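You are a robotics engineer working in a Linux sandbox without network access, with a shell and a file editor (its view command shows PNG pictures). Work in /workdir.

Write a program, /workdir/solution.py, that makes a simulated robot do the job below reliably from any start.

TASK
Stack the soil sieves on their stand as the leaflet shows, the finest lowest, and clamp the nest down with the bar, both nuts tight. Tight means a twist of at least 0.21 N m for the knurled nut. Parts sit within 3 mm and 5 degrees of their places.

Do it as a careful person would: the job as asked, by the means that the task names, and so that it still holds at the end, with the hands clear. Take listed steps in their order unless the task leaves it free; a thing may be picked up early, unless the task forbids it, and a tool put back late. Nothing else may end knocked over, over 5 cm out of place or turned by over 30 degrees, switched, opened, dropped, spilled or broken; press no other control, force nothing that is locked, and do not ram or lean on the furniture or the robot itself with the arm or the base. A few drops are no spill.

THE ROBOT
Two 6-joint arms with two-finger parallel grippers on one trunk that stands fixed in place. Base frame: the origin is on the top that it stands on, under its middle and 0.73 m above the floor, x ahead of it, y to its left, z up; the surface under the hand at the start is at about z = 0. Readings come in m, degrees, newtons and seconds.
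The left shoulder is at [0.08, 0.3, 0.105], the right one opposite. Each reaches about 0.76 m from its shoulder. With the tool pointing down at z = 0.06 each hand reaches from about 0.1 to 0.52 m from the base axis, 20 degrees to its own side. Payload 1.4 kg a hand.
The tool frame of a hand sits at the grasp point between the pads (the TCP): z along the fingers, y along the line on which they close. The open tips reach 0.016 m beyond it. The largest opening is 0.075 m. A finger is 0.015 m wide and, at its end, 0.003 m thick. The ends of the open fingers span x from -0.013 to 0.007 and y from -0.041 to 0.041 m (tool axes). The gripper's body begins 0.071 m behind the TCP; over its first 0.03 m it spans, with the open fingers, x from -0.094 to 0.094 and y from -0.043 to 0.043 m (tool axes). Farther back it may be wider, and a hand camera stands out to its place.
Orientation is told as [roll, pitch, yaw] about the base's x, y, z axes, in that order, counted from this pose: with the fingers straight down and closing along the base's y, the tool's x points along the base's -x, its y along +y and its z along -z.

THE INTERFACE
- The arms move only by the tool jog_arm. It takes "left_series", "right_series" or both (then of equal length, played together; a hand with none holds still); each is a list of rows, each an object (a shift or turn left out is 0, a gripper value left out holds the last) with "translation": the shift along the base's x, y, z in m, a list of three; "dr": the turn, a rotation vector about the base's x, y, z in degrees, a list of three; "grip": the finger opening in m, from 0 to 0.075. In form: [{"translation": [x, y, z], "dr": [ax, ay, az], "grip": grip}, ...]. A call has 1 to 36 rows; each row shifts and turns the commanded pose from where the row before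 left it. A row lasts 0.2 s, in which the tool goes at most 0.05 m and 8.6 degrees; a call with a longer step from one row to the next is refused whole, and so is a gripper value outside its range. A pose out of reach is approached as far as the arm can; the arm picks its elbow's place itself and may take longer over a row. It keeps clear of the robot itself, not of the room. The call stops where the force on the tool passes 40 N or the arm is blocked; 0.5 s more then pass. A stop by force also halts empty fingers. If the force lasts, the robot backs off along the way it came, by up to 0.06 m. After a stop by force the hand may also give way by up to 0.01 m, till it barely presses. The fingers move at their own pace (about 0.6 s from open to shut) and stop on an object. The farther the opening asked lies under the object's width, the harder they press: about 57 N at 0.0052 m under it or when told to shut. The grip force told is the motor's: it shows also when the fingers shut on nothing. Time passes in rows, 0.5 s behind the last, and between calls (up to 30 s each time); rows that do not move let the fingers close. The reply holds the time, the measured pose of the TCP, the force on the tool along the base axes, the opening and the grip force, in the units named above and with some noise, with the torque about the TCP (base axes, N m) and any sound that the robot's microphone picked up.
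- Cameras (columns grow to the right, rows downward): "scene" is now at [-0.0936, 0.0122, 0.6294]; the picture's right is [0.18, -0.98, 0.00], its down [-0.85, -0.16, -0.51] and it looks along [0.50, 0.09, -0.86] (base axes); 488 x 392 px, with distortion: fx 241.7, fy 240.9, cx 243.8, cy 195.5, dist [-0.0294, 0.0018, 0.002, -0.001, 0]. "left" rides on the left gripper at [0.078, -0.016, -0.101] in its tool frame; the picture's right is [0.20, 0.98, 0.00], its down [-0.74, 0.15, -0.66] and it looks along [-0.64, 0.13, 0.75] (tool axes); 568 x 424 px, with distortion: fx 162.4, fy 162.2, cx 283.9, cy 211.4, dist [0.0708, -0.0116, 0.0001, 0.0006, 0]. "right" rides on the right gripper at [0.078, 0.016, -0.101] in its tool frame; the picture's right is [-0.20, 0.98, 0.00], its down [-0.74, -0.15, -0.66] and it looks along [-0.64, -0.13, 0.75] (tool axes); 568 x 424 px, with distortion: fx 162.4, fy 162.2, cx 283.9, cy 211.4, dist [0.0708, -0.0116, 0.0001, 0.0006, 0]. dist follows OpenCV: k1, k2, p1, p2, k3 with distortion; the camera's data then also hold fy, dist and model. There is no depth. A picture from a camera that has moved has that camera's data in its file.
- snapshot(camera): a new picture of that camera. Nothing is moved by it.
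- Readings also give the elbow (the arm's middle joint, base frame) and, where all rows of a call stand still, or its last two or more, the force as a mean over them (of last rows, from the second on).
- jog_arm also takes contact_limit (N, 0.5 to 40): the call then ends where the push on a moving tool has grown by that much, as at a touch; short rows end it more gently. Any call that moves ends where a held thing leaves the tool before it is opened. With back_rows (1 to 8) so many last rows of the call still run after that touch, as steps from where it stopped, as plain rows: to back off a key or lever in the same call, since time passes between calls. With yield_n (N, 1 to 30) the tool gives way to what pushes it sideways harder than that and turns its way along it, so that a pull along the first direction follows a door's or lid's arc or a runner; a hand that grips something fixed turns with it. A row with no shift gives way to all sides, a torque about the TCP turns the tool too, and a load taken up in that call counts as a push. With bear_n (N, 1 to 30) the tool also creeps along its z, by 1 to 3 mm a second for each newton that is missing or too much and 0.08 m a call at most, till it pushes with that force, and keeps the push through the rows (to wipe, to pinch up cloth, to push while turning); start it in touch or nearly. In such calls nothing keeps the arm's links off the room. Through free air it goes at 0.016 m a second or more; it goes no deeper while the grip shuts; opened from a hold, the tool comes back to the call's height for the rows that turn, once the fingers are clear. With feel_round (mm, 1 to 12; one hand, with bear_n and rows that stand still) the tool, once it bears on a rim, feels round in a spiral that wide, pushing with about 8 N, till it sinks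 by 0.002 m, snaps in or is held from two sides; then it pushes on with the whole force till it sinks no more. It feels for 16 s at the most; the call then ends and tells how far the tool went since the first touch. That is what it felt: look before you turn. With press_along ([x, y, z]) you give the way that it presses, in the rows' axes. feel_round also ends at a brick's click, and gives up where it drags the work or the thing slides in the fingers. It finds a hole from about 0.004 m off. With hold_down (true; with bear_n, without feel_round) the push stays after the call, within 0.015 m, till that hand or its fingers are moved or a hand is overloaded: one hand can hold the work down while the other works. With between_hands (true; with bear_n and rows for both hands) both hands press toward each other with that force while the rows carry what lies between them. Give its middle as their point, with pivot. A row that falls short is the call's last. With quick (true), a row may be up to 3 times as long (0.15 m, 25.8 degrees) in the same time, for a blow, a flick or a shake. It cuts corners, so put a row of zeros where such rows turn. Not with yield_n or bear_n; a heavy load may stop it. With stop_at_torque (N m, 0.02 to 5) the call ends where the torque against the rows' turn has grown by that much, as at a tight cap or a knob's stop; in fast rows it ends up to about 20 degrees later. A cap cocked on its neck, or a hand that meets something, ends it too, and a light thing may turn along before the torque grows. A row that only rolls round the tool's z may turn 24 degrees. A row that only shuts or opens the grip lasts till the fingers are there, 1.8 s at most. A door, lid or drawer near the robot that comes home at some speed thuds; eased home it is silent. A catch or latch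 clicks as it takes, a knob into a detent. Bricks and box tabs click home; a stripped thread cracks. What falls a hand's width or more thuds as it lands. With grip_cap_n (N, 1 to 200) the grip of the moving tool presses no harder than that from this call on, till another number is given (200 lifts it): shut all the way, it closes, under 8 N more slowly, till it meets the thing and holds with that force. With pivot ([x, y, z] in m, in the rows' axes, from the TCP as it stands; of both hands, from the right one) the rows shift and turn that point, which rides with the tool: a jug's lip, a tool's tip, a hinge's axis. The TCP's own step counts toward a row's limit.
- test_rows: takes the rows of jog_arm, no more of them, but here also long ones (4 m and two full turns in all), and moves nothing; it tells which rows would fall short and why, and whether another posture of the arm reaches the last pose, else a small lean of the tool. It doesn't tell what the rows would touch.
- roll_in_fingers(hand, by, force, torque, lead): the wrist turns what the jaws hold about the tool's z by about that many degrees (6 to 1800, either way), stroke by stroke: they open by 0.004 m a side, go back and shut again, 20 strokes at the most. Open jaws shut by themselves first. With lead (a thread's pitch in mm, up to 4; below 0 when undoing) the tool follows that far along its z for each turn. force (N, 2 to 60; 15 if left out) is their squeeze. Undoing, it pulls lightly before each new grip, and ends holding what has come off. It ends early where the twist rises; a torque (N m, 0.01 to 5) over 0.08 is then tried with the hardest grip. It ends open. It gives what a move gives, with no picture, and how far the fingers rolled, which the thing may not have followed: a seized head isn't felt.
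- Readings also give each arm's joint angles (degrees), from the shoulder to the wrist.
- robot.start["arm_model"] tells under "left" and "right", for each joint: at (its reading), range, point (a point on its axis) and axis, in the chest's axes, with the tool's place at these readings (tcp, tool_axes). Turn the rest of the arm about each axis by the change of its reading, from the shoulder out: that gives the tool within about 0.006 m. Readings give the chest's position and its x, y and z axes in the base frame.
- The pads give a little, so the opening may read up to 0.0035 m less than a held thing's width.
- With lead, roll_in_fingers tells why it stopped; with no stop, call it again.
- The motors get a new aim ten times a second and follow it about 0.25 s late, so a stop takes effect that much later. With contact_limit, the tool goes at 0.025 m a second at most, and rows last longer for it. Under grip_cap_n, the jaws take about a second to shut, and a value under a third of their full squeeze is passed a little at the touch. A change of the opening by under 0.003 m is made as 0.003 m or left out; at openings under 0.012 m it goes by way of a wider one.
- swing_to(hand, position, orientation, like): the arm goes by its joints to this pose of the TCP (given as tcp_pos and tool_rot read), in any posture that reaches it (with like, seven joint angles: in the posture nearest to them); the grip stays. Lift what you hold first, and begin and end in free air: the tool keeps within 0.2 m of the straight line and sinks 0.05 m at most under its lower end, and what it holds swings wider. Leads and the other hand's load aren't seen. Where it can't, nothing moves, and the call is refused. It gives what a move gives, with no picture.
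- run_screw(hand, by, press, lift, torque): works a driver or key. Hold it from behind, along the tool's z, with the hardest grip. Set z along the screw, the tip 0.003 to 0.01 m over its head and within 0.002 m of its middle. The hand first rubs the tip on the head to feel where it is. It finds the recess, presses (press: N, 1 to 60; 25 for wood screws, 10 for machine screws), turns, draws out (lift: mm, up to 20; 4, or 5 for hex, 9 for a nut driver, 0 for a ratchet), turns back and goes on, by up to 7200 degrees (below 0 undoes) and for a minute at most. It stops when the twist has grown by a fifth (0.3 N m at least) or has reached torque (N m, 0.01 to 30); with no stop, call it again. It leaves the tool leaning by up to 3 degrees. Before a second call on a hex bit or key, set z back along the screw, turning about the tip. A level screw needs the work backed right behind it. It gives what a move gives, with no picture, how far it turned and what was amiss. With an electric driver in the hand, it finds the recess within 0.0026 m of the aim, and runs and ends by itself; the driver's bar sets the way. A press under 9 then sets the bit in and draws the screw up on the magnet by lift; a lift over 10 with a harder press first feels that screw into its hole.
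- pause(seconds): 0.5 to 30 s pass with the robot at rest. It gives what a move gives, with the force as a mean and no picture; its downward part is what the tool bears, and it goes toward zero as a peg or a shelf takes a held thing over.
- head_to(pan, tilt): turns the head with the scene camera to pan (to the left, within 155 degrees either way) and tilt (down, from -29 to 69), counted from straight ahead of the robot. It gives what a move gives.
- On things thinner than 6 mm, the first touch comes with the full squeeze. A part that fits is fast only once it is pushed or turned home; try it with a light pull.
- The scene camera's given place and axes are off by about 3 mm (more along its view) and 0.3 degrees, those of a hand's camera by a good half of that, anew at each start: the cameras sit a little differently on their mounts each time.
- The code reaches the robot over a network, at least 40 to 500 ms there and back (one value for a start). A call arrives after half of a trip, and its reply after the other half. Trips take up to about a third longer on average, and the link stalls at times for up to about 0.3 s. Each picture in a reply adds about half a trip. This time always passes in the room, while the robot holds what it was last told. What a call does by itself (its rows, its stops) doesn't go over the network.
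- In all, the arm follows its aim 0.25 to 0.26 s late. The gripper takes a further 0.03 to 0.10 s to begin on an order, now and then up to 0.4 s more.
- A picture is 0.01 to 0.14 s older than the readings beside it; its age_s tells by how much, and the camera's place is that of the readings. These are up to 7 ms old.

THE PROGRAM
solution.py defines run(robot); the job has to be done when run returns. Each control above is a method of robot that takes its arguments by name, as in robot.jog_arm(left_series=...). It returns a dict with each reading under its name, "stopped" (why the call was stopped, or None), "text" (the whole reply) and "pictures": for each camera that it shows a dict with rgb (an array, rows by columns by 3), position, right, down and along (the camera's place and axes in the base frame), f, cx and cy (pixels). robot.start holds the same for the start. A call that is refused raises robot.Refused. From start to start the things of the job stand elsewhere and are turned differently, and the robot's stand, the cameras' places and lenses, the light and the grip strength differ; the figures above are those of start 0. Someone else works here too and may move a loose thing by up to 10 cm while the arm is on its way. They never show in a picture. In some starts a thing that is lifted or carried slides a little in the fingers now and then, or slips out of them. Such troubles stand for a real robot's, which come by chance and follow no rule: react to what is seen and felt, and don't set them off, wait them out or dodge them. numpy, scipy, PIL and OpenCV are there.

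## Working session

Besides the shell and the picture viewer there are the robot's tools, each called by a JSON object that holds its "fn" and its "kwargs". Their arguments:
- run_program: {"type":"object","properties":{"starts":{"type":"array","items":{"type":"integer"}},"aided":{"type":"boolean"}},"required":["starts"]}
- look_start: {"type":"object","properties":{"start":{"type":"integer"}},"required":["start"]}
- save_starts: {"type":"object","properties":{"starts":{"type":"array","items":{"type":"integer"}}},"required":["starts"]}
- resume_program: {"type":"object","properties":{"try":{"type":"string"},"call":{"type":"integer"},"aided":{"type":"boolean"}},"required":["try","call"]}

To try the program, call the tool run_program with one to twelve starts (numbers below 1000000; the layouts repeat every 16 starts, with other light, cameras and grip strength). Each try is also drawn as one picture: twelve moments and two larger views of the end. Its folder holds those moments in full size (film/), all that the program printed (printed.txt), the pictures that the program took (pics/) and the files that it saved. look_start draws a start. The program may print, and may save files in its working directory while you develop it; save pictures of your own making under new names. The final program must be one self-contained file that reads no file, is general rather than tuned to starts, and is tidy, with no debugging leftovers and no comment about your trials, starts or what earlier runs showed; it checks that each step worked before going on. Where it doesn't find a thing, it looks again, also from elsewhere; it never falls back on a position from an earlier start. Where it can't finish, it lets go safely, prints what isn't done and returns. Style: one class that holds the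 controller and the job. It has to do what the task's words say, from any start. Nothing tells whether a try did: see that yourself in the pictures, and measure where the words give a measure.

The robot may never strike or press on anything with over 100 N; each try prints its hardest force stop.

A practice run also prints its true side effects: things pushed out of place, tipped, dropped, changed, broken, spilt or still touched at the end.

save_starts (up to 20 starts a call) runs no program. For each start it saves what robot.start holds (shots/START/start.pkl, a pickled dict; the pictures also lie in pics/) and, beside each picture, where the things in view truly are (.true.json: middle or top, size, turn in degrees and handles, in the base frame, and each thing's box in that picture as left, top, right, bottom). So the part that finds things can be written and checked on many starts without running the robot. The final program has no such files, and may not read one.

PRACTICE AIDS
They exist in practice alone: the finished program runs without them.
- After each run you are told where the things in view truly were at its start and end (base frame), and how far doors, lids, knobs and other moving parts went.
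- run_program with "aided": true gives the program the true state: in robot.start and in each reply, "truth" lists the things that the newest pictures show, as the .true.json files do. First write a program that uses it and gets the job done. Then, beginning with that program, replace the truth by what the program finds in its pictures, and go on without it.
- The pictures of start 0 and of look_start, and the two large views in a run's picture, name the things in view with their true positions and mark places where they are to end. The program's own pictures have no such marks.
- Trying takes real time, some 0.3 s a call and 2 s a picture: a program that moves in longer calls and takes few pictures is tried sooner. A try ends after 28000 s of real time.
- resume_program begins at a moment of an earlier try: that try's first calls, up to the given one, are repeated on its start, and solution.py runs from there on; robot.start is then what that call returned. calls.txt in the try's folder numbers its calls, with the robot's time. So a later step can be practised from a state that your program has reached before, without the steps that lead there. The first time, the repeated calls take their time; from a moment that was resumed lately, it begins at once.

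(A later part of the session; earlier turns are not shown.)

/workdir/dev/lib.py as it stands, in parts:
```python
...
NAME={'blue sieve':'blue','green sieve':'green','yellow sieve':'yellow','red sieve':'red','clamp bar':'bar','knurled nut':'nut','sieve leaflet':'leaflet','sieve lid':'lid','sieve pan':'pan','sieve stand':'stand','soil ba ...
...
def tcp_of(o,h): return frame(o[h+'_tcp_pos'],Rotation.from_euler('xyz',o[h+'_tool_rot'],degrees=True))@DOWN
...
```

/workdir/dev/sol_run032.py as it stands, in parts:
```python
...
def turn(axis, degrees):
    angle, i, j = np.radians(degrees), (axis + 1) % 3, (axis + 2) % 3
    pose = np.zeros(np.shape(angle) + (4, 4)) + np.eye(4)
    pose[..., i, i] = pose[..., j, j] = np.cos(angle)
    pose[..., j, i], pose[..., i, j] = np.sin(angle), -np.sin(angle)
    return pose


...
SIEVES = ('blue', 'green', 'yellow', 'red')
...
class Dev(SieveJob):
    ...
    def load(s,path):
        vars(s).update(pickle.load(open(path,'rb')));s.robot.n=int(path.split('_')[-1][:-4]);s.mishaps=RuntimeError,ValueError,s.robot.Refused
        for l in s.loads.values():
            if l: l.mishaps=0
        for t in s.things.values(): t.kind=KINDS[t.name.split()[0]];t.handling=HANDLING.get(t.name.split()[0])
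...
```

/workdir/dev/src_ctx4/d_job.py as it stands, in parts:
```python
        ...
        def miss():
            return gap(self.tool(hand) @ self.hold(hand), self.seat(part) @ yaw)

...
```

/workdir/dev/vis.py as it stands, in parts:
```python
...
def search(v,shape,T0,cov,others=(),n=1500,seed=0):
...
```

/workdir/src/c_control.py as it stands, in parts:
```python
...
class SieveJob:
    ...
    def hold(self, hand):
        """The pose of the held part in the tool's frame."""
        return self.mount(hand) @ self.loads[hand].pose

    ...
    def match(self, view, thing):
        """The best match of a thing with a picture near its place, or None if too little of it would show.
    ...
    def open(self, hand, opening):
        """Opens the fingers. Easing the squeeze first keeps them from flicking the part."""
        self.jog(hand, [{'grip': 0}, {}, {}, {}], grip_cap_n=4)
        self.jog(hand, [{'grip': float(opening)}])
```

View /workdir/dev/leaf.png

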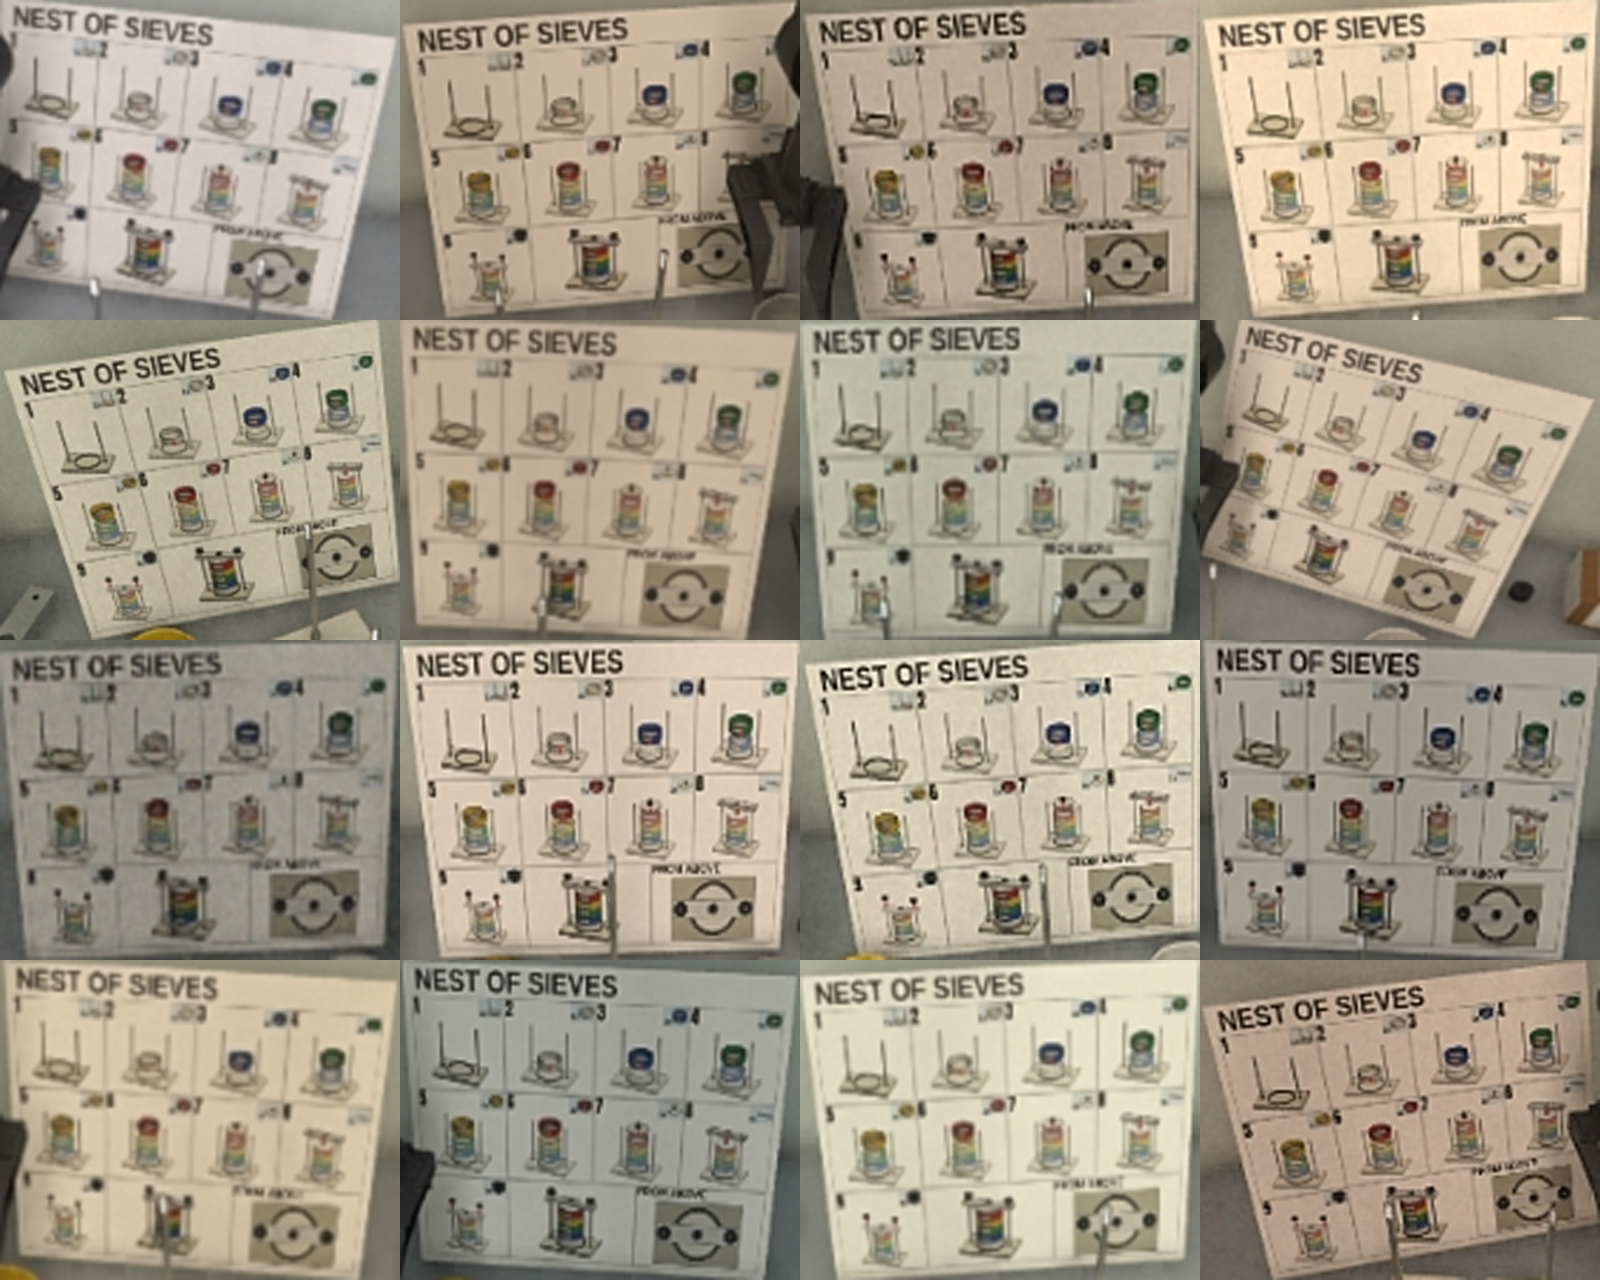

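```bash
cd /workdir && cat dev/leaf.py; cat dev/lib.py; grep -c . runs/027_start33/out.txt; grep "MARK next" runs/027_start33/out.txt | cut -c1-220
```

```text
import json,pickle,cv2,numpy as np
ims=[]
for s in range(16):
    T=json.load(open(f'shots/{s}/pics/000_scene.true.json'))['things']
    b=[t for t in T if t['name']=='sieve leaflet'][0]['box']
    im=pickle.load(open(f'shots/{s}/start.pkl','rb'))['pictures']['scene']['rgb']
    ims.append(cv2.resize(im[b[1]:b[3],b[0]:b[2]],(400,320),interpolation=cv2.INTER_CUBIC))
g=np.vstack([np.hstack(ims[i*4:i*4+4]) for i in range(4)])
cv2.imwrite('dev/leaf.png',g[:,:,::-1])
import glob,pickle,json,sys,time
exec(compile(''.join(open(f).read() for f in sorted(glob.glob('/workdir/src/[a-d]_*.py'))),'/workdir/solution.py','exec'))
np.set_printoptions(precision=4,suppress=True,linewidth=170)
NAME={'blue sieve':'blue','green sieve':'green','yellow sieve':'yellow','red sieve':'red','clamp bar':'bar','knurled nut':'nut','sieve leaflet':'leaflet','sieve lid':'lid','sieve pan':'pan','sieve stand':'stand','soil bag packet':'packet'}
def truth(s):
    T={}
    for k in (s%16,s%16+16):
      for c in ['scene','left','right']:
        for t in json.load(open(f'/workdir/shots/{k}/pics/000_{c}.true.json'))['things']: T[(NAME[t['name']],tuple(np.round(t['centre'],2)))]=t
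    out=[]
    for (n,_),t in T.items():
        x,y,_=t['centre'];yaw=t['yaw']
        if n in('leaflet','packet'): yaw+=90
        W=shift(x,y)@turn(Z,yaw)
        if n=='leaflet': W=W@shift(x=-.092)
        out.append((n,W))
    return out
def start(s): return pickle.load(open(f'/workdir/shots/{s}/start.pkl','rb'))
def loadlog(pat): return pickle.load(open(glob.glob(f'/workdir/runs/{pat}/log.pkl')[0],'rb'))
def tcp_of(o,h): return frame(o[h+'_tcp_pos'],Rotation.from_euler('xyz',o[h+'_tool_rot'],degrees=True))@DOWN
def oldview(L,i):
    h,p=list(L[i][2]['pictures'].items())[0];v=view_of(p);v.name=h;v.rgb=p['rgb'];o=L[i][2]['last']
    if h!='scene':
        T=inv(v.pose)@tcp_of(o,h);w=o[h+'_gripper_width']
        for s in(-1,1):
            for part in(FINGER_SECTIONS[:3],FINGER_SECTIONS[2:]): hide(v,carry(T,[(x,s*(w/2+y),z) for z,t,a,b in part for x in(a,b) for y in(0,t)]))
        hide(v,carry(T,list(product((.01,-.097),(-.045,.045),(-.064,-.09)))));hide(v,carry(T,list(product((-.015,-.05),(-.03,.03),(-.09,-.17)))))
    return v
def armcov(T0,mm=6,deg=3.5):
    A=np.eye(6);a=T0[:3,3]-[0,-.008,.126];A[:3,3:]=-np.cross(np.eye(3),a);return A@spread(mm/1e3,deg)@A.T
def sheet(ims,cols=4,name='sheet.png'):
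    H=max(i.shape[0] for i in ims);W=max(i.shape[1] for i in ims)
    ims=[np.pad(i,((0,H-i.shape[0]),(0,W-i.shape[1]),(0,0))) for i in ims]
    while len(ims)%cols: ims.append(ims[0]*0)
    cv2.imwrite('/workdir/dev/'+name,np.vstack([np.hstack(ims[i:i+cols]) for i in range(0,len(ims),cols)])[:,:,::-1])
def crop(rgb,uv,O=400,dots=True,flip=True,pad=20):
    c=(uv.min(0)+uv.max(0))/2;S=(uv.max(0)-uv.min(0)).max()+pad;k=O/S*(-1 if flip else 1)
    im=cv2.warpAffine(rgb,np.array([[k,0,O/2-k*c[0]],[0,k,O/2-k*c[1]]]),(O,O),flags=cv2.INTER_CUBIC)
    if dots:
        for a in uv: cv2.circle(im,tuple(np.round(O/2+k*(a-c)).astype(int).tolist()),1,(255,0,255),-1)
    return im
def runlog(n,s='*'):
    D=pickle.load(open(glob.glob('/workdir/runs/%03d_start%s/log.pkl'%(n,s))[0],'rb'));return Rec(**D)
def runview(D,n):
    o=D.log[n-D.n0][2];c,p=list(o['pictures'].items())[0];v=view_of(p);v.camera=c;v.rgb=p['rgb'];v.o=o
    v.hidden=np.unpackbits(o['hidden'])[:v.hidden.size].reshape(v.hidden.shape);return v
def loadck(path):
    j=SieveJob.__new__(SieveJob);vars(j).update(pickle.load(open(path,'rb')))
    for t in j.things.values(): t.kind=KINDS[t.name.split()[0]];t.handling=HANDLING.get(t.name.split()[0])
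    return j
EXTRA={5:(.33,-.42),15:(.42,-.5)}
def fake(s):
    class R: Refused=KeyError
    r=R();r.start=start(s);j=SieveJob(r);j.now=dict(j.now);k=0
    for n,W in truth(s):
        if n=='nut': k+=1;n='nut %d'%k
        j.assume(j.things[n],(W[0,3],W[1,3],0,heading(W),0,30*(n=='leaflet')),.001)
    if k<2: j.assume(j.things['nut 2'],(*EXTRA[s%16],0,0,0,0),.001)
    for h in SIDE: put(j,h,PARKED)
    return j
def put(j,h,q,w=None):
    T=forward(SHOULDER[h],q);j.now[h+'_tcp_pos']=T[:3,3];j.now[h+'_tool_rot']=Rotation.from_matrix((T@DOWN)[:3,:3]).as_euler('xyz',degrees=True)
    if w is not None: j.now[h+'_gripper_width']=w
982
```

```bash
cd /workdir && cat > dev/cen2.py <<'E'
# cen2.py run : true offsets of each part from the stand's axis right after release and at the end, in the gripper's axes (mm)
exec(open('/workdir/dev/lib.py').read())
import re
R={}
for d in sorted(glob.glob('/workdir/runs/%03d_start*'%int(sys.argv[1]))):
    txt=open(d+'/out.txt').read();D=pickle.load(open(d+'/log.pkl','rb'));yaw=float(re.search(r'\nstand True \[[^\]]*\] (\S+)',txt)[1]);S=turn(Z,yaw)[:2,:2];miss=None
    L=D['log']
    def tr(name,a,b):
        v=[t['centre'] for e in L[a:b] for t in e[2].get('truth',[]) if NAME.get(t['name'])==name];return np.array(v[-1])[:2]*1e3 if v else np.full(2,np.nan)
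    for l in txt.split('\n'):
        if m:=re.match(r'   MISS at \S+ \[([^\]]*)\]',l): miss=np.array(m[1].split(),float);nb=k
        if m:=re.match(r'  #(\d+) jog_ (\w)',l): n,h=int(m[1]),{'l':'left','r':'right'}[m[2]]
        if m:=re.match(r'  @(\d+) ',l): k=int(m[1])
        if m:=re.match(r'  @\d+ \w watch .*\] \[([^\]]*)\] lean',l): hold=np.array(m[1].split(),float)
        if (m:=re.match(r'   SEAT (\w+) \[([^\]]*)\]',l)):
            T=tcp_of(L[n][2],h);y=T[:2,1]*(-np.sign(hold[1]) if abs(hold[1])>20 else 1);x=T[:2,2]/norm(T[:2,2]);B=np.array([y,x])
            R.setdefault(m[1],[]).append(np.r_[B@miss[:2],B@(tr(m[1],0,nb+1)-tr('stand',0,nb+1)),B@S@np.array(m[2].split(),float)[:2],B@(tr(m[1],0,k+1)-tr('stand',0,k+1)),B@(tr(m[1],0,None)-tr('stand',0,None))])
print('        est before | true before | est after | true after | true end')
for k,v in R.items(): v=np.array(v);print('%-7s'%k,'mean',v.mean(0).round(1),'sd',v.std(0).round(1),'end max',norm(v[:,8:],axis=1).max().round(1))
E
python3 dev/cen2.py 27; python3 dev/cen2.py 26 2>&1 | tail -8; ls runs | head -60 | tr '\n' ' '
```

```text
        est before | true before | est after | true after | true end
pan     mean [-0.   0.3  1.1 -0.6  1.1 -0.8  1.2 -0.5  1.1 -0.1] sd [0.4 0.4 0.9 0.8 0.7 0.7 0.8 0.9 0.8 0.6] end max 2.2
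blue    mean [0.1 0.1 0.3 0.4 0.3 0.4 0.3 0.4 0.6 0.3] sd [0.4 0.4 0.8 0.7 0.5 0.7 0.8 0.7 1.1 0.8] end max 3.5
green   mean [0.1 0.1 0.4 0.1 0.4 0.2 0.2 0.2 0.6 0.2] sd [0.4 0.7 0.9 0.9 0.7 0.9 0.8 0.9 0.9 0.7] end max 2.6
yellow  mean [-0.1  0.2  0.1  0.4 -0.   0.2  0.1  0.4  0.2 -0. ] sd [0.4 0.3 0.8 0.6 0.5 0.4 0.8 0.5 0.7 0.6] end max 1.4
red     mean [ 0.1  0.1  0.4  0.4  0.4 -0.1  0.5  0.2  0.4  0.6] sd [0.3 0.3 0.6 0.6 0.8 1.  0.9 1.2 0.8 0.6] end max 2.2
lid     mean [ 0.1  0.3 -0.1  0.8 -0.2  0.7 -0.1  0.7 -0.   0.8] sd [0.5 0.4 0.7 0.5 0.7 0.8 0.9 0.6 0.9 1. ] end max 3.2
bar     mean [ 0.1 -0.2 -0.4  0.1  0.1 -0.5 -0.3  0.1 -0.2  0.1] sd [0.3 0.4 0.7 0.6 0.4 0.7 0.7 0.6 0.7 0.7] end max 1.4
        est before | true before | est after | true after | true end
pan     mean [-0.1  0.3  1.1 -0.4  0.4 -0.4  1.3 -0.2  0.7 -0.1] sd [0.5 0.3 0.2 0.9 0.7 0.6 0.6 0.3 0.4 0.5] end max 1.4
blue    mean [-0.1  0.4 -0.4  0.7  0.1  0.4 -0.4  0.7 -0.4  0.3] sd [0.3 0.6 0.4 0.5 0.6 0.6 0.4 0.5 0.5 0.5] end max 1.0
green   mean [ 0.3  0.3  1.1  0.4  0.6 -0.2  1.1  0.4  1.   0.1] sd [0.2 0.4 0.2 0.5 0.6 0.2 0.2 0.5 0.  0.6] end max 1.4
yellow  mean [-0.1  0.2  0.3  0.6 -0.1  0.4  0.1  1.1 -0.   0.8] sd [0.2 0.1 0.2 0.4 0.1 0.1 0.4 0.2 0.3 0.6] end max 1.5
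red     mean [ 0.1  0.5  0.4  0.7 -0.1  0.4  0.4  0.7  0.3  0.6] sd [0.1 0.4 0.6 0.6 0.3 0.1 0.6 0.6 0.3 0.4] end max 1.0
lid     mean [ 0.   0.2 -0.1  0.9 -0.   0.6 -0.1  0.9  0.1  0.7] sd [0.3 0.3 0.2 0.7 0.4 0.3 0.2 0.7 0.5 0.6] end max 1.4
bar     mean [-0.3  0.5 -0.5  0.9 -0.5  0.7 -0.5  0.9 -0.8  0.6] sd [0.7 1.2 0.5 0.1 0.1 1.3 0.5 0.1 0.4 0.5] end max 1.4
002_start6 003_start6 004_start6 005_start6 006_start13 006_start2 006_start9 007_start6 009_start6 010_start6 011_start6 012_start6 013_start6 014_start6 015_start6 016_start6 017_start6 018_start6 019_start6 020_start6 021_start6 022_start6 023_start6 024_start6 025_start6 026_start14 026_start3 026_start7 026_start9 027_start32 027_start33 027_start34 027_start35 027_start36 027_start37 027_start38 027_start39 027_start40 027_start42 027_start46 027_start47 028_start38 029_start38 030_start33 031_start48 031_start49 031_start53 031_start59 032_start64 032_start65 032_start66 032_start67 032_start68 032_start69 032_start70 032_start71 032_start72 032_start73 032_start74 032_start75 
```

```bash
cd /workdir && cat > dev/cen3.py <<'E'
# cen3.py run : true offsets from the stand's axis at each step (mm), where any exceeds 2.1
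exec(open('/workdir/dev/lib.py').read())
import re
for d in sorted(glob.glob('/workdir/runs/%03d_start*'%int(sys.argv[1]))):
    txt=open(d+'/out.txt').read();L=pickle.load(open(d+'/log.pkl','rb'))['log']
    marks=[(m[1],int(m[2])) for m in re.finditer(r'== MARK (.*?) (\d+) real',txt)]
    def tr(name,b):
        v=[t['centre'] for e in L[:b] for t in e[2].get('truth',[]) if NAME.get(t['name'])==name];return np.array(v[-1])[:2]*1e3 if v else np.full(2,np.nan)
    for p in ('pan',*SIEVES,'lid'):
        o=[(tr(p,n+1)-tr('stand',n+1)).round() for _,n in marks];o=[(i,v) for i,v in enumerate(o) if norm(v)<8]
        if o and max(norm(v) for _,v in o)>2.1: print(d[-7:],p,' '.join('%d:%d,%d'%(i,*v) for i,v in o))
E
python3 dev/cen3.py 27; python3 dev/brief.py 32 | grep '##'
```

```text
start32 pan 1:-2,0 2:-2,0 3:-2,0 4:-2,-1 5:-2,-1 6:-2,-1 7:-2,-1 8:-2,-1 9:-2,-1 10:-2,-1 11:-2,-1 12:-2,-1 13:-2,-1 14:-2,-1 15:-2,-1 16:-2,-1 17:-2,-1 18:-2,-1 19:-2,-1 20:-2,-1 21:-2,-1 22:-2,-1 23:-2,-1 24:-2,-1 25:-2,-1 26:-2,-1 27:-2,-1 28:-2,-1 29:-2,-1 30:-2,-1 31:-2,-1 32:-2,-1 33:-2,-1 34:-2,-1 35:-2,-1 36:-2,-1 37:-2,-1 38:-2,-1 39:-2,-1 40:-2,-1 41:-2,-1 42:-2,-1 43:-2,-1 44:-2,-1 45:-2,-1 46:-2,-1 47:-2,-1 48:-2,-1 49:-2,-1 50:-2,-1 51:-2,-1 52:-2,-1 53:-2,-1 54:-1,-1 55:-2,-1 56:-2,-1 57:-2,-1 58:-2,-1 59:-2,-1 60:-2,-1 61:-2,-1 62:-2,-1 63:-2,-1 64:-2,-1 65:-2,-1 66:-2,-1 67:-1,-1 68:-1,-1 69:-1,-1
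start32 red 6:-1,0 7:-1,0 8:-1,0 9:-1,-1 10:-1,-1 11:-1,-1 12:-1,-1 13:-1,-1 14:-1,-1 15:-1,-1 16:-1,-1 17:-1,-1 18:-1,-1 19:-1,-1 20:-1,-1 21:-1,-1 22:-1,-1 23:-1,-1 24:-1,-1 25:-1,-1 26:-1,-1 27:-1,-1 28:-1,-1 29:-1,-1 30:-1,-1 31:-1,-1 32:-1,-1 33:-1,-1 34:-1,-1 35:-1,-1 36:-1,-1 37:-1,-1 38:-1,-1 39:-1,-1 40:-1,-1 41:-1,-1 42:-1,-1 43:-1,-1 44:-1,-1 45:-1,-1 46:-1,-1 47:-1,-1 48:-1,-1 49:-1,-1 50:-1,-1 51:-1,-1 52:-1,-1 53:-1,-1 54:-1,-1 55:-1,-2 56:-1,-2 57:-1,-2 58:-1,-2 59:-1,-2 60:-1,-1 61:-1,-1 62:-1,-1 63:-1,-2 64:-1,-2 65:-1,-2 66:-1,-2 67:0,-2 68:0,-2 69:0,-2
start32 lid 7:0,-1 8:0,-1 9:0,-1 10:0,-1 11:0,-1 12:0,-1 13:0,-1 14:0,-1 15:0,-1 16:0,-1 17:0,-1 18:0,-1 19:0,-1 20:0,-1 21:0,-1 22:0,-1 23:0,-1 24:0,-1 25:0,-1 26:0,-1 27:0,-1 28:0,-1 29:0,-1 30:0,-1 31:0,-1 32:0,-1 33:0,-1 34:0,-1 35:0,-1 36:0,-1 37:0,-1 38:0,-1 39:0,-1 40:0,-1 41:0,-1 42:0,-1 43:0,-1 44:0,-1 45:0,-1 46:0,-1 47:0,-1 48:0,-1 49:0,-1 50:0,-1 51:0,-1 52:0,-1 53:0,-1 54:0,-1 55:0,-3 56:0,-3 57:0,-3 58:0,-3 59:0,-2 60:0,-2 61:0,-2 62:0,-2 63:0,-2 64:0,-3 65:0,-3 66:0,-3 67:0,-3 68:0,-3 69:0,-3
start33 blue 2:-1,1 3:0,0 4:0,0 5:0,0 6:0,0 7:0,0 8:0,0 9:0,0 10:0,0 11:0,0 12:0,0 13:0,0 14:0,0 15:-1,0 16:-1,0 17:-1,0 18:-1,0 19:-1,0 20:-1,0 21:-1,0 22:-1,0 23:-1,0 24:-1,0 25:-1,0 26:-1,0 27:-1,0 28:-1,0 29:-1,0 30:-1,0 31:-1,0 32:-1,0 33:-1,0 34:-1,0 35:-1,0 36:-1,0 37:-1,0 38:-1,0 39:-1,0 40:-1,0 41:-1,0 42:-1,0 43:-1,0 44:-1,0 45:-1,0 46:-2,0 47:-2,0 48:-2,0 49:-2,0 50:-2,0 51:-2,-1 52:-2,-1 53:-2,-1 54:-2,-1 55:-2,-1 56:-2,-1 57:-2,-1
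start33 green 3:0,-1 4:0,0 5:0,0 6:0,0 7:0,0 8:0,0 9:0,0 10:0,0 11:0,0 12:0,0 13:0,0 14:0,0 15:-1,0 16:-1,0 17:-1,0 18:-1,0 19:-1,0 20:-1,0 21:-1,0 22:-1,0 23:-1,0 24:-1,0 25:-1,0 26:-1,0 27:-1,0 28:-1,0 29:-1,0 30:-1,0 31:-1,0 32:-1,0 33:-1,0 34:-1,0 35:-1,0 36:-1,0 37:-1,0 38:-1,0 39:-1,0 40:-1,0 41:-1,0 42:-1,0 43:-1,0 44:-1,0 45:-1,0 46:-1,0 47:-1,0 48:-1,0 49:-1,0 50:-1,0 51:-2,-1 52:-2,-1 53:-2,-1 54:-2,-1 55:-2,-1 56:-2,-1 57:-2,-1
start34 green 3:1,-2 4:1,-2 5:1,-2 6:1,-2 7:1,-2 8:1,-2 9:1,-2 10:1,-2 11:1,-2 12:1,-2 13:1,-2 14:1,-2 15:1,-2 16:1,-2 17:1,-2 18:1,-2 19:1,-2 20:1,-2 21:1,-2 22:1,-2 23:1,-2 24:1,-2 25:1,-2 26:1,-2 27:1,-2 28:1,-2 29:1,-2 30:1,-2 31:1,-2 32:1,-2 33:1,-2 34:1,-2 35:1,-2 36:1,-2 37:1,-2 38:1,-2 39:1,-2 40:1,-2 41:1,-2 42:1,-2 43:1,-2 44:1,-1 45:1,-1 46:1,-1 47:1,-1 48:1,-1 49:1,-1 50:1,-1 51:1,-1 52:1,-1 53:1,-1 54:1,-1 55:1,-1 56:1,-1
start35 pan 2:-1,-2 3:0,-1 4:0,-1 5:0,-1 6:0,-1 7:0,-1 8:0,-1 9:0,-1 10:0,-1 11:0,-1 12:0,-1 13:0,-1 14:0,-1 15:0,-1 16:0,-1 17:0,-1 18:0,-1 19:0,-1 20:0,-1 21:0,-1 22:0,-1 23:0,-1 24:0,-1 25:0,-1 26:0,-1 27:0,-1 28:0,-1 29:0,-1 30:0,-1 31:0,-1 32:0,-1 33:0,-1 34:0,-1 35:0,-1 36:0,-1 37:0,-1 38:0,-1 39:0,-1 40:0,-1 41:0,-1 42:0,-1 43:0,-1 44:0,-1 45:0,-1 46:0,-1 47:0,-1 48:0,-1 49:0,-1 50:0,-1 51:0,-1 52:0,-1 53:0,-1 54:0,-1 55:0,-1 56:0,-1 57:0,-1 58:0,-1 59:0,-1
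start36 lid 6:2,-1 7:1,-1 8:1,-1 9:1,-1 10:1,-1 11:1,-1 12:1,-1 13:1,-1 14:1,-1 15:1,-1 16:1,-1 17:1,-1 18:1,-1 19:1,-1 20:1,-1 21:1,-1 22:1,-1 23:1,-1 24:1,-1 25:2,0 26:2,0 27:2,0 28:2,0 29:2,0 30:2,0 31:2,0 32:2,0 33:2,0 34:2,0 35:2,0 36:2,0 37:2,0 38:2,0 39:2,0 40:2,0 41:2,0 42:2,0 43:2,0 44:2,0 45:2,0 46:2,0 47:2,0 48:2,0 49:2,0 50:2,0 51:2,0 52:2,0 53:2,0 54:2,0 55:2,0 56:1,0 57:2,1 58:2,1 59:2,1 60:2,1 61:2,1 62:2,1 63:2,1
start37 lid 7:1,-1 8:1,-1 9:1,-1 10:1,-1 11:1,-1 12:1,-1 13:1,-1 14:1,-1 15:1,-1 16:1,-1 17:1,-1 18:1,-1 19:1,-1 20:1,-1 21:1,-1 22:1,-1 23:1,-1 24:1,-1 25:1,-1 26:1,-1 27:1,-1 28:1,-1 29:1,-1 30:1,-1 31:1,-1 32:1,-1 33:1,-1 34:1,-1 35:1,-1 36:1,-1 37:1,-1 38:1,-1 39:1,-1 40:1,-1 41:1,-1 42:1,-1 43:1,-1 44:1,-1 45:1,-1 46:1,-1 47:1,-1 48:1,-1 49:0,-1 50:0,-1 51:0,-1 52:0,-1 53:0,-2 54:1,-2 55:1,-2 56:1,-2 57:1,-2 58:1,-2 59:1,-2
start38 pan 1:-2,2 2:-1,1 3:-1,1 4:-1,1 5:-2,1 6:-2,1 7:-2,1 8:-2,1 9:-2,1 10:-2,1 11:-2,1 12:-2,1 13:-2,1
start38 blue 2:-1,0 3:-1,2 4:0,1 5:-3,2 6:-3,2 7:-3,2 8:-3,2 9:-3,2 10:-3,2 11:-3,2 12:-3,2 13:-3,2
start38 green 3:-1,2 4:0,0 5:-2,1 6:-2,2 7:-2,2 8:-2,2 9:-2,2 10:-2,2 11:-2,2 12:-2,2 13:-2,2
start38 yellow 4:1,0 5:-3,1 6:-1,1 7:-1,1 8:-1,1 9:-1,1 10:-1,1 11:-1,1 12:-1,1 13:-1,1
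start38 red 5:-3,1 6:0,2 7:0,1 8:0,1 9:0,1 10:0,1 11:0,1 12:0,1 13:0,1
start40 pan 1:0,-2 2:0,-2 3:0,-2 4:0,-2 5:0,-2 6:0,-2 7:0,-2 8:0,-2 9:0,-2 10:0,-2 11:0,-2 12:0,-2 13:0,-2 14:0,-2 15:0,-2 16:-1,-2 17:-1,-2 18:-1,-2 19:-1,-2 20:-1,-2 21:-1,-2 22:-1,-2 23:-1,-2 24:-1,-2 25:-1,-2 26:-1,-2 27:-1,-2 28:-1,-2 29:-1,-2 30:-1,-2 31:-1,-2 32:-1,-2 33:-1,-2
## start64 p1.9 b0.9 g0.8 y0.1 r0.5 l0.7 b1.2 n0.6 n0.2 strokes 50
## start65 p1.8 b1.2 g1.1 y0.6 r0.0 l0.7 b1.4 n0.4 n0.5 strokes 44
## start66 p0.9 b0.9 g0.1 y1.5 r0.4 l1.6 b0.4 n0.5 n1.1 strokes 43
## start67 p0.7 b0.9 g0.8 y1.5 r0.5 l0.9 b0.3 n0.5 n0.6 strokes 45
## start68 p1.7 b0.7 g0.7 y0.5 r0.8 l1.2 b0.5 n0.3 n0.3 strokes 47
## start69 p1.2 b1.0 g0.9 y1.6 r1.1 l1.6 b1.4 n0.6 n0.5 strokes 42
## start70 p1.6 b1.0 g0.9 y0.6 r1.1 l0.6 b0.5 n0.3 n0.3 strokes 50
## start71 p1.1 b0.5 g0.5 y1.0 r0.5 l0.8 b0.4 n1.2 n0.7 strokes 37
## start72 p1.0 b1.3 g0.4 y1.5 r0.8 l1.6 b0.2 n2.1 n0.9 strokes 42
## start73 p1.6 b0.9 g0.8 y0.9 r0.9 l0.7 b1.0 n0.5 n0.7 strokes 50
## start74 p2.1 b0.9 g0.6 y1.6 r0.8 l1.4 b1.6 n0.1 n0.9 strokes 50
## start75 p1.9 b0.5 g1.9 y0.7 r1.2 l1.3 b0.8 n0.6 n2.0 strokes 51
```

```bash
cd /workdir && grep "MARK" runs/027_start38/out.txt | cut -c1-60; cat dev/seg.sh
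```

```text
== MARK find the parts 26 real 307 [([0.39, -0.018, 0.096], 
== MARK fit the pan 50 real 364 [([0.39, -0.018, 0.096], 0),
== MARK fit the blue 78 real 423 [([0.39, -0.018, 0.096], 0)
== MARK fit the green 111 real 501 [([0.39, -0.018, 0.096], 
== MARK fit the yellow 139 real 560 [([0.39, -0.018, 0.096],
== MARK failed 167 real 628 [([0.39, -0.018, 0.096], 0)]
== MARK fit the red 202 real 704 [([0.39, -0.018, 0.096], 0)
== MARK fit the lid 235 real 789 [([0.39, -0.018, 0.096], 0)
== MARK failed 252 real 824 [([0.39, -0.018, 0.096], 0)]
== MARK failed 266 real 860 [([0.39, -0.018, 0.096], 0)]
== MARK failed 276 real 878 [([0.39, -0.018, 0.096], 0)]
== MARK failed 288 real 900 [([0.39, -0.018, 0.096], 0)]
== MARK failed 298 real 916 [([0.39, -0.018, 0.096], 0)]
== MARK failed 304 real 926 [([0.39, -0.018, 0.096], 0)]
#!/bin/bash
# seg.sh run start a b [grep -v pattern]
python3 - "$@" <<'PY'
import sys,re
r,s,a,b=sys.argv[1:5];n=0;k=0;skip=sys.argv[5] if len(sys.argv)>5 else '^$'
for l in open('/workdir/runs/%03d_start%s/out.txt'%(int(r),s)):
    m=re.match(r'  [#@](\d+) ',l);n=int(m[1]) if m else n
    if int(a)<=n<=int(b) and not re.search('^   ALL|route|'+skip,l):
        print(l.rstrip().replace(', ',',').replace(' jog_','').replace('0.','.')[:150]);k+=1
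        if k>=45: print('...');break
PY
```

```bash
cd /workdir && dev/seg.sh 27 38 148 172; dev/seg.sh 27 38 90 111 'sight (pan|blue|red|lid|nut|bar|yellow)'
```

```text
  @148 r sight red True sc .78 ev 263 su .2 d [ .1 -.2  .2  .1 -.1 -.1] [.2722,-.1988,.0,.0]
  #149 r 1 t296.1 [.2434,-.1529,.0393] F [-.7,-.4,-.8] T [.04,.04,.02] w .0031 54.0
  #150 r 7 t298.2 [.2442,-.1521,.0776] F [.5,-.5,-1.7] T [.01,-.03,-.03] w .0031 54.4
  @151 r watch red True sc .85 ev 242 su .9 d [-.5  .5 -1.1 -.1 -.7 -.5] [ 1.4 -48.1  28.6] lean .9
  #152 r 15 t303.3 [.3529,.0207,.1874] F [-3.9,-2.6,-3.5] T [-.03,.01,-.06] w .0029 53.9
  @153 r watch red True sc .78 ev 233 su .0 d [ .  .  . -.  .  .] [ 1.4 -48.1  28.6] lean .1
  @153 r sight stand True sc .65 ev 471 su .8 d [-.1 -.1  .1  .1  .2  .3] [.3886,-.0173,.0,89.8968]
  #154 r 4 t305.7 [.3523,.0212,.1831] F [1.0,1.7,1.1] T [-.06,.04,-.02] w .0029 54.3
  @155 r watch red True sc .76 ev 233 su .0 d [ .   .   .  -.1  .   . ] [ 1.5 -48.1  28.6] lean .5
  @155 r sight stand True sc .65 ev 470 su 1.0 d [ .7 -.2  .   .1  .2  .2] [.3886,-.0173,.0,89.8983]
   MISS at 15: [-.5 -2.5 15.2 -.4  .3 -.3]
  #156 r 4 t308.1 [.3522,.0226,.1777] F [2.2,2.2,.6] T [-.05,.05,-.02] w .0029 54.1
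  @157 r watch red True sc .76 ev 232 su .0 d [ .  .  . -.  .  .] [ 1.5 -48.1  28.6] lean .4
  @157 r sight stand True sc .64 ev 472 su 2.0 d [ 1.1 -.1  .1  .1  .2  .3] [.3886,-.0172,.0,89.9005]
   MISS at 11: [-.1 -1.4  9.8 -.5  .1 -. ]
  #158 r 2 t31.1 [.3523,.0237,.1775] F [3.2,3.4,1.3] T [-.05,-.03,-.04] w .0029 53.5
  @159 r watch red True sc .76 ev 234 su .0 d [ . -. -. -.  .  .] [ 1.5 -48.1  28.6] lean .1
  @159 r sight stand True sc .64 ev 473 su .7 d [.4 .1 .2 .  .1 .3] [.3886,-.0172,.0,89.9]
   MISS at 10: [ .  -.1  9.3 -.   .1  . ]
  #160 r 8 t313.4 [.3521,.0243,.1706] F [2.3,2.4,.9] T [-.05,.02,.01] w .0029 53.9
  @161 r watch red True sc .77 ev 222 su .1 d [-.  . -.  .  .  .] [ 1.5 -48.1  28.6] lean .1
  @161 r sight stand True sc .59 ev 460 su 1.1 d [ .5 -.1 -.1  .1  .2  .3] [.3886,-.0172,.0,89.9008]
   MISS at 3: [ .1  .4  2.5 -.1  .   .1]
  #162 r 2 t315.5 [.352,.0244,.1688] F [3.7,3.4,2.5] T [-.09,.03,-.05] w .0029 53.6   {'contact_limit': 12}
  @163 r watch red True sc .69 ev 220 su .1 d [-.   .1 -.2  .  -.  -. ] [ 1.5 -48.1  28.7] lean .1
  @163 r sight stand True sc .60 ev 455 su .8 d [ .3 -.   .2  .1  .3  .2] [.3886,-.0172,.0,89.9021]
   MISS at 1: [ .1  .4  .6  .  -.1  .2]
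  #164 r 1 t317.6 [.3528,.0239,.1692] F [2.6,3.6,1.0] T [-.03,.01,.01] w .0259 .0
  #165 r 5 t319.4 [.3542,.025,.1996] F [-3.6,-4.3,-4.7] T [.03,-.06,-.04] w .0259 .1
  @166 r sight stand True sc .52 ev 442 su 7.5 d [-.2 -1.3  .9 -.6 -.4 -.5] [.3886,-.0172,.0,89.902]
  @166 r sight red True sc .66 ev 281 su 1.7 d [ 2.5 -.9 -2.1 -.1 -.1 -.3] [.0011,.0028,.1249,.0,-.2309,.2076]
   SEAT red [ 1.1  2.8 -.1] .3
Could not fit the red yet: the red does not sit right.
== MARK failed 167 real 628 [([.39,-.018,.096],0)]
  @168 s sight stand True sc .81 ev 193 su .5 d [-.2  .1  .5  .2 -.1  . ] [.3885,-.0172,.0,89.9081]
  @168 s sight lid True sc .91 ev 67 su .0 d [-.   .1  .3  .   .  -. ] [.2494,.215,.0,.0]
  #169 r 15 t325.3 [.2908,-.3096,.4665] F [.2,1.4,3.1] T [-.02,.05,-.05] w .0259 .1
  @170 s sight stand True sc .82 ev 251 su .5 d [-.2  .2  .7  .1 -.   . ] [.3885,-.0172,.0,89.9096]
  @170 s sight lid True sc .91 ev 67 su .0 d [-.   .   .3  .   .  -. ] [.2494,.2151,.0,.0]
   SEAT red [ 1.1  2.8 -.1] .3
CHOOSE red 0 3.00 right ('tilt 28',array([-.005 , .0488, .031 ])) 2.4s
  #171 r 14 t331.0 [.3471,.0256,.2098] F [-3.8,-3.3,-3.2] T [.01,.01,-.03] w .0259 .1
  #172 r 2 t332.1 [.3478,.0251,.2089] F [.0,-.1,1.1] T [.01,.02,.01] w .0259 .1
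  @90 r watch green True sc .79 ev 219 su 2.8 d [ .3  .6 -1.9 -.2 -1.1 -.7] [ 11.3 -48.6  28.1] lean .8
  #91 r 31 t208.9 [.3442,-.0068,.1288] F [.4,1.1,.7] T [-.02,.05,-.08] w .0029 54.1
  @92 r watch green True sc .69 ev 212 su .1 d [-.   .1 -.2  .2 -.  -. ] [ 11.3 -48.6  28.1] lean .5
  @92 r sight stand True sc .75 ev 389 su .6 d [ .3 -.4  .7 -.1  .   .1] [.3884,-.0173,.0,89.888]
  #93 r 5 t211.4 [.3423,-.0048,.1229] F [2.2,1.4,.9] T [-.03,.05,-.02] w .0029 54.1
  @94 r watch green True sc .67 ev 212 su .2 d [-.   .1 -.3  .2 -.  -. ] [ 11.3 -48.6  28.1] lean .4
  @94 r sight stand True sc .75 ev 370 su .8 d [ .5  .5  .5 -.1  .  -. ] [.3884,-.0173,.0,89.8903]
   MISS at 15: [-.9 -2.1 13.9 -.3  .3 -.4]
  #95 r 3 t213.7 [.3421,-.0037,.1203] F [.8,-.3,.7] T [-.04,.03,-.06] w .0029 53.8
  @96 r watch green True sc .69 ev 211 su .3 d [-.   .1 -.3  .2 -.  -. ] [ 11.4 -48.6  28. ] lean .3
  @96 r sight stand True sc .74 ev 373 su .6 d [ .5  .   .4 -.   .  -. ] [.3884,-.0173,.0,89.8936]
   MISS at 11: [-.8 -1.1 11.3 -.2  .2 -.3]
  #97 r 2 t215.7 [.3428,-.0028,.1187] F [-.7,-.4,-.3] T [-.03,.04,-.03] w .0029 53.5
  @98 r watch green True sc .70 ev 211 su .5 d [-.   .1 -.3  .1 -.  -.1] [ 11.4 -48.6  28. ] lean .1
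  @98 r sight stand True sc .73 ev 404 su .4 d [ .4 -.3  .2  .1 -.   .1] [.3884,-.0173,.0,89.8934]
   MISS at 10: [ .3 -.  1.  -.1 -.1 -.1]
  #99 r 8 t218.9 [.3423,-.0027,.1122] F [-.6,-.1,1.2] T [-.03,.05,.0] w .0029 53.7
  @100 r watch green True sc .73 ev 204 su .5 d [-.   .1 -.3  .2 -.  -.1] [ 11.4 -48.6  28. ] lean .1
  @100 r sight stand True sc .70 ev 382 su 1.2 d [-.7 -.2 -.5  .1 -.1  .1] [.3884,-.0173,.0,89.8891]
   MISS at 3: [-.4  .4  3.6 -.  -.1  .1]
  #101 r 3 t221.2 [.3418,-.0033,.1089] F [2.0,.8,1.0] T [-.05,.02,.0] w .0029 53.8   {'contact_limit': 12}
  @102 r watch green True sc .68 ev 198 su .3 d [-.   .1 -.4  .2 -.  -. ] [ 11.4 -48.5  28. ] lean .1
  @102 r sight stand True sc .74 ev 343 su 1.0 d [-.2  .4 -.7  .1 -.   .1] [.3884,-.0173,.0,89.8882]
   MISS at 1: [-1.1 -.2  .  -.1 -.   . ]
  #103 r 2 t223.2 [.3435,-.0025,.1102] F [-3.4,-1.6,-2.4] T [-.01,-.05,-.06] w .0029 54.1   {'contact_limit': 12}
  @104 r watch green True sc .73 ev 198 su .5 d [-.   .1 -.3  .2 -.  -.1] [ 11.4 -48.5  28.1] lean .2
  @104 r sight stand True sc .67 ev 382 su 2.5 d [-.9  .2 -.8  .1 -.2  .2] [.3884,-.0173,.0,89.8815]
   MISS at 1: [ .2  1.2  1.3  .2 -.1  .2]
  #105 r 2 t225.1 [.3436,-.0025,.1104] F [-3.7,-1.8,-3.4] T [-.01,-.03,-.06] w .0029 54.2   {'contact_limit': 12}
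  @106 r watch green True sc .72 ev 197 su .5 d [-.   .1 -.3  .2 -.  -.1] [ 11.4 -48.5  28.2] lean .2
  @106 r sight stand True sc .66 ev 386 su 1.1 d [-.3  .1 -.5  .1 -.1  .3] [.3884,-.0173,.0,89.8783]
   MISS at 1: [ .2  1.4  1.5  .2 -.1  .2]
  #107 r 2 t227.1 [.3432,-.0028,.1099] F [-1.8,-.7,-1.0] T [-.01,.02,.02] w .0029 54.2   {'contact_limit': 12}
  @108 r watch green True sc .73 ev 193 su .2 d [-.   .1 -.3  .2 -.  -. ] [ 11.4 -48.5  28.2] lean .2
  @108 r sight stand True sc .68 ev 387 su .6 d [ .1  .1 -.3  .1 -.1  .2] [.3884,-.0173,.0,89.8768]
   MISS at 1: [-.2  1.2  .9  .2 -.1  .3]
  #109 r 1 t229.1 [.3431,-.0028,.1098] F [-.4,-.3,.5] T [-.03,.01,-.02] w .0257 .0
  #110 r 5 t23.8 [.3442,-.002,.1355] F [-.4,-1.3,-1.7] T [.02,-.01,-.01] w .0257 .1
  @111 r sight stand True sc .68 ev 371 su .2 d [.1 .3 .1 .  .  .1] [.3884,-.0173,.0,89.8766]
  @111 r sight green True sc .69 ev 240 su .4 d [ .9  .7 -.2  .2 -.1 -.1] [.0017,.0009,.0696,.0,-.0341,.2243]
   SEAT green [1.7 .9 .6] .2
== MARK fit the green 111 real 501 [([.39,-.018,.096],0),([.389,-.016,.087],0)]
```

```bash
cd /workdir && cat dev/show.py | head -30; grep -h "watch pan" runs/032_start6[4-9]/out.txt | awk 'NR%8==1' | cut -c1-140; grep -h "watch blue" runs/032_start6[4-9]/out.txt | awk 'NR%8==1' | cut -c1-140
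```

```text
# show.py run n [n ...] : pictures with fitted edges; options: -r raw, -f full
exec(open('/workdir/dev/lib.py').read())
opt=[a for a in sys.argv[1:] if a[0]=='-'];args=[a for a in sys.argv[1:] if a[0]!='-']
D=runlog(*args[0].split(':')[:1] and [int(args[0].split(':')[0])]+args[0].split(':')[1:]);ims=[];COL=[(255,0,255),(0,255,255),(255,128,0),(0,255,0),(255,255,255),(255,255,0)]
O=int(([a[2:] for a in opt if a[1]=='s']+[640])[0]);cols=int(([a[2:] for a in opt if a[1]=='c']+[2])[0])
for n in map(int,args[1:]):
    v=runview(D,n);Fs=[F for F in D.fits if F['n']==n and F.get('px') is not None and 'name' in F]
    uv=np.array([[0,0],v.rgb.shape[1::-1]]) if '-f' in opt or not Fs else Fs[0]['px']
    c=(uv.min(0)+uv.max(0))/2;S=(uv.max(0)-uv.min(0)).max()+(0 if '-f' in opt else 40);k=O/S*(1 if v.camera=='scene' else -1)
    im=cv2.warpAffine(v.rgb,np.array([[k,0,O/2-k*c[0]],[0,k,O/2-k*c[1]]]),(O,O),flags=cv2.INTER_CUBIC)
    if '-g' in opt: im=(255*(im/255.)**.6).astype(np.uint8)
    if '-b' in opt: ims.append(im.copy())
    if '-r' not in opt:
      for F,col in zip(Fs,COL*3):
        for a in F['px']: cv2.circle(im,tuple(np.round(O/2+k*(a-c)).astype(int).tolist()),1,col,-1)
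    cv2.putText(im,str(n),(5,20),0,.7,(255,255,255),2);ims.append(im)
sheet(ims,min(cols,len(ims)))
  @37 l watch pan True sc 0.56 ev 165 su 1.6 d [ 1.5 -0.1  0.1 -0.3  0.2  0.2] [13.8 50.8 25. ] lean 0.3
  @41 r watch pan True sc 0.64 ev 182 su 0.9 d [-0.  -0.   0.  -0.2 -0.  -0.1] [  7.5 -50.   25.3] lean 0.4
  @44 r watch pan True sc 0.70 ev 214 su 0.3 d [ 0.1  0.2  0.1 -0.3  0.1  0.1] [11.4 49.8 25.2] lean 0.2
  @39 r watch pan True sc 0.59 ev 154 su 2.7 d [ 2.1  1.  -0.5 -0.1  0.3  0.8] [14.8 50.7 22.6] lean 0.6
  @44 r watch pan True sc 0.76 ev 217 su 2.4 d [-0.7  0.9 -1.1  0.2  0.8  0.9] [ 8.1 49.3 25.6] lean 1.1
  @62 l watch blue True sc 0.90 ev 249 su 3.2 d [ 0.7  0.4 -2.5 -0.1  1.4  0.2] [13.8 49.5 26.6] lean 0.6
  @65 l watch blue True sc 0.78 ev 243 su 0.0 d [ 0. -0.  0.  0.  0.  0.] [14.3 48.9 25.7] lean 0.5
  @72 l watch blue True sc 0.74 ev 200 su 0.4 d [ 0.1  0.  -0.6  0.1  0.   0. ] [ 10.3 -49.8  26.9] lean 0.2
  @73 l watch blue True sc 0.83 ev 249 su 0.2 d [ 0.1  0.1 -0.4  0.   0.  -0. ] [ 10.  -48.9  29.1] lean 0.0
  @78 r watch blue True sc 0.77 ev 236 su 0.6 d [-0.   0.   0.1 -0.  -0.  -0.1] [17.7 48.6 26.3] lean 0.5
```

```bash
cd /workdir && python3 dev/show.py 32:64 37 46 -b -s640 && echo ok
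```

```text
Traceback (most recent call last):
  File "/workdir/dev/show.py", line 7, in <module>
    v=runview(D,n);Fs=[F for F in D.fits if F['n']==n and F.get('px') is not None and 'name' in F]
  File "<string>", line 45, in runview
IndexError: list index out of range
```

View /workdir/dev/sheet.png

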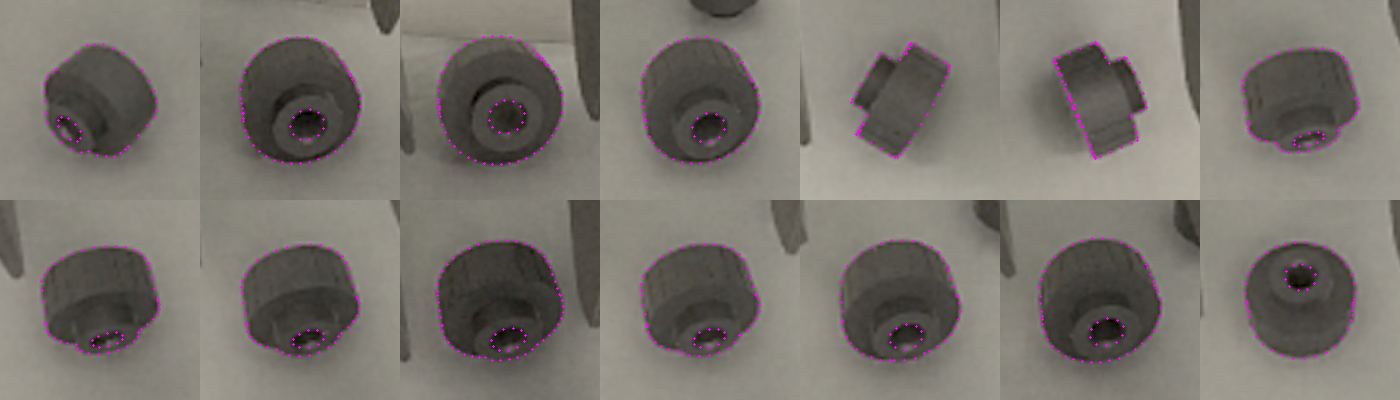

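```bash
cd /workdir && grep "watch pan" runs/032_start64/out.txt runs/032_start67/out.txt | cut -c1-150; python3 dev/show.py 32:64 37 -b -s760 && echo ok
```

```text
runs/032_start64/out.txt:  @37 l watch pan True sc 0.56 ev 165 su 1.6 d [ 1.5 -0.1  0.1 -0.3  0.2  0.2] [13.8 50.8 25. ] lean 0.3
runs/032_start64/out.txt:  @39 l watch pan True sc 0.66 ev 177 su 0.4 d [ 0.  -0.2 -0.   0.2  0.   0.1] [13.8 50.8 25. ] lean 0.4
runs/032_start64/out.txt:  @41 l watch pan True sc 0.63 ev 177 su 0.6 d [ 0.  -0.2  0.   0.2  0.   0.1] [13.8 50.8 25. ] lean 0.3
runs/032_start64/out.txt:  @43 l watch pan True sc 0.63 ev 177 su 0.5 d [ 0.  -0.2 -0.   0.2  0.   0.1] [13.8 50.8 25. ] lean 0.1
runs/032_start64/out.txt:  @45 l watch pan True sc 0.72 ev 169 su 0.2 d [ 0.1 -0.2 -0.   0.2  0.   0.1] [13.9 50.8 25. ] lean 0.2
runs/032_start64/out.txt:  @47 l watch pan True sc 0.76 ev 151 su 0.3 d [ 0.1 -0.2 -0.   0.2  0.   0.1] [13.9 50.9 24.8] lean 0.2
runs/032_start67/out.txt:  @38 r watch pan True sc 0.73 ev 201 su 8.0 d [ 3.6 -0.8 -0.3  0.3  0.5  0.8] [10.1 51.5 26. ] lean 1.1
runs/032_start67/out.txt:  @40 r watch pan True sc 0.69 ev 231 su 1.1 d [ 0.1  0.7  0.4 -0.8  0.1  0.1] [ 9.3 51.4 25.8] lean 0.5
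runs/032_start67/out.txt:  @42 r watch pan True sc 0.70 ev 231 su 0.4 d [-0.1  0.1 -0.1 -0.1 -0.  -0. ] [ 9.3 51.5 25.8] lean 0.6
runs/032_start67/out.txt:  @44 r watch pan True sc 0.71 ev 231 su 0.3 d [-0.1  0.1 -0.1 -0.  -0.  -0. ] [ 9.3 51.5 25.8] lean 0.3
runs/032_start67/out.txt:  @46 r watch pan True sc 0.74 ev 234 su 0.2 d [-0.  0. -0. -0. -0. -0.] [ 9.3 51.5 25.9] lean 0.2
runs/032_start67/out.txt:  @48 r watch pan True sc 0.77 ev 214 su 0.3 d [-0.1  0.1 -0.1 -0.1 -0.  -0. ] [ 9.3 51.5 25.9] lean 0.1
ok
```

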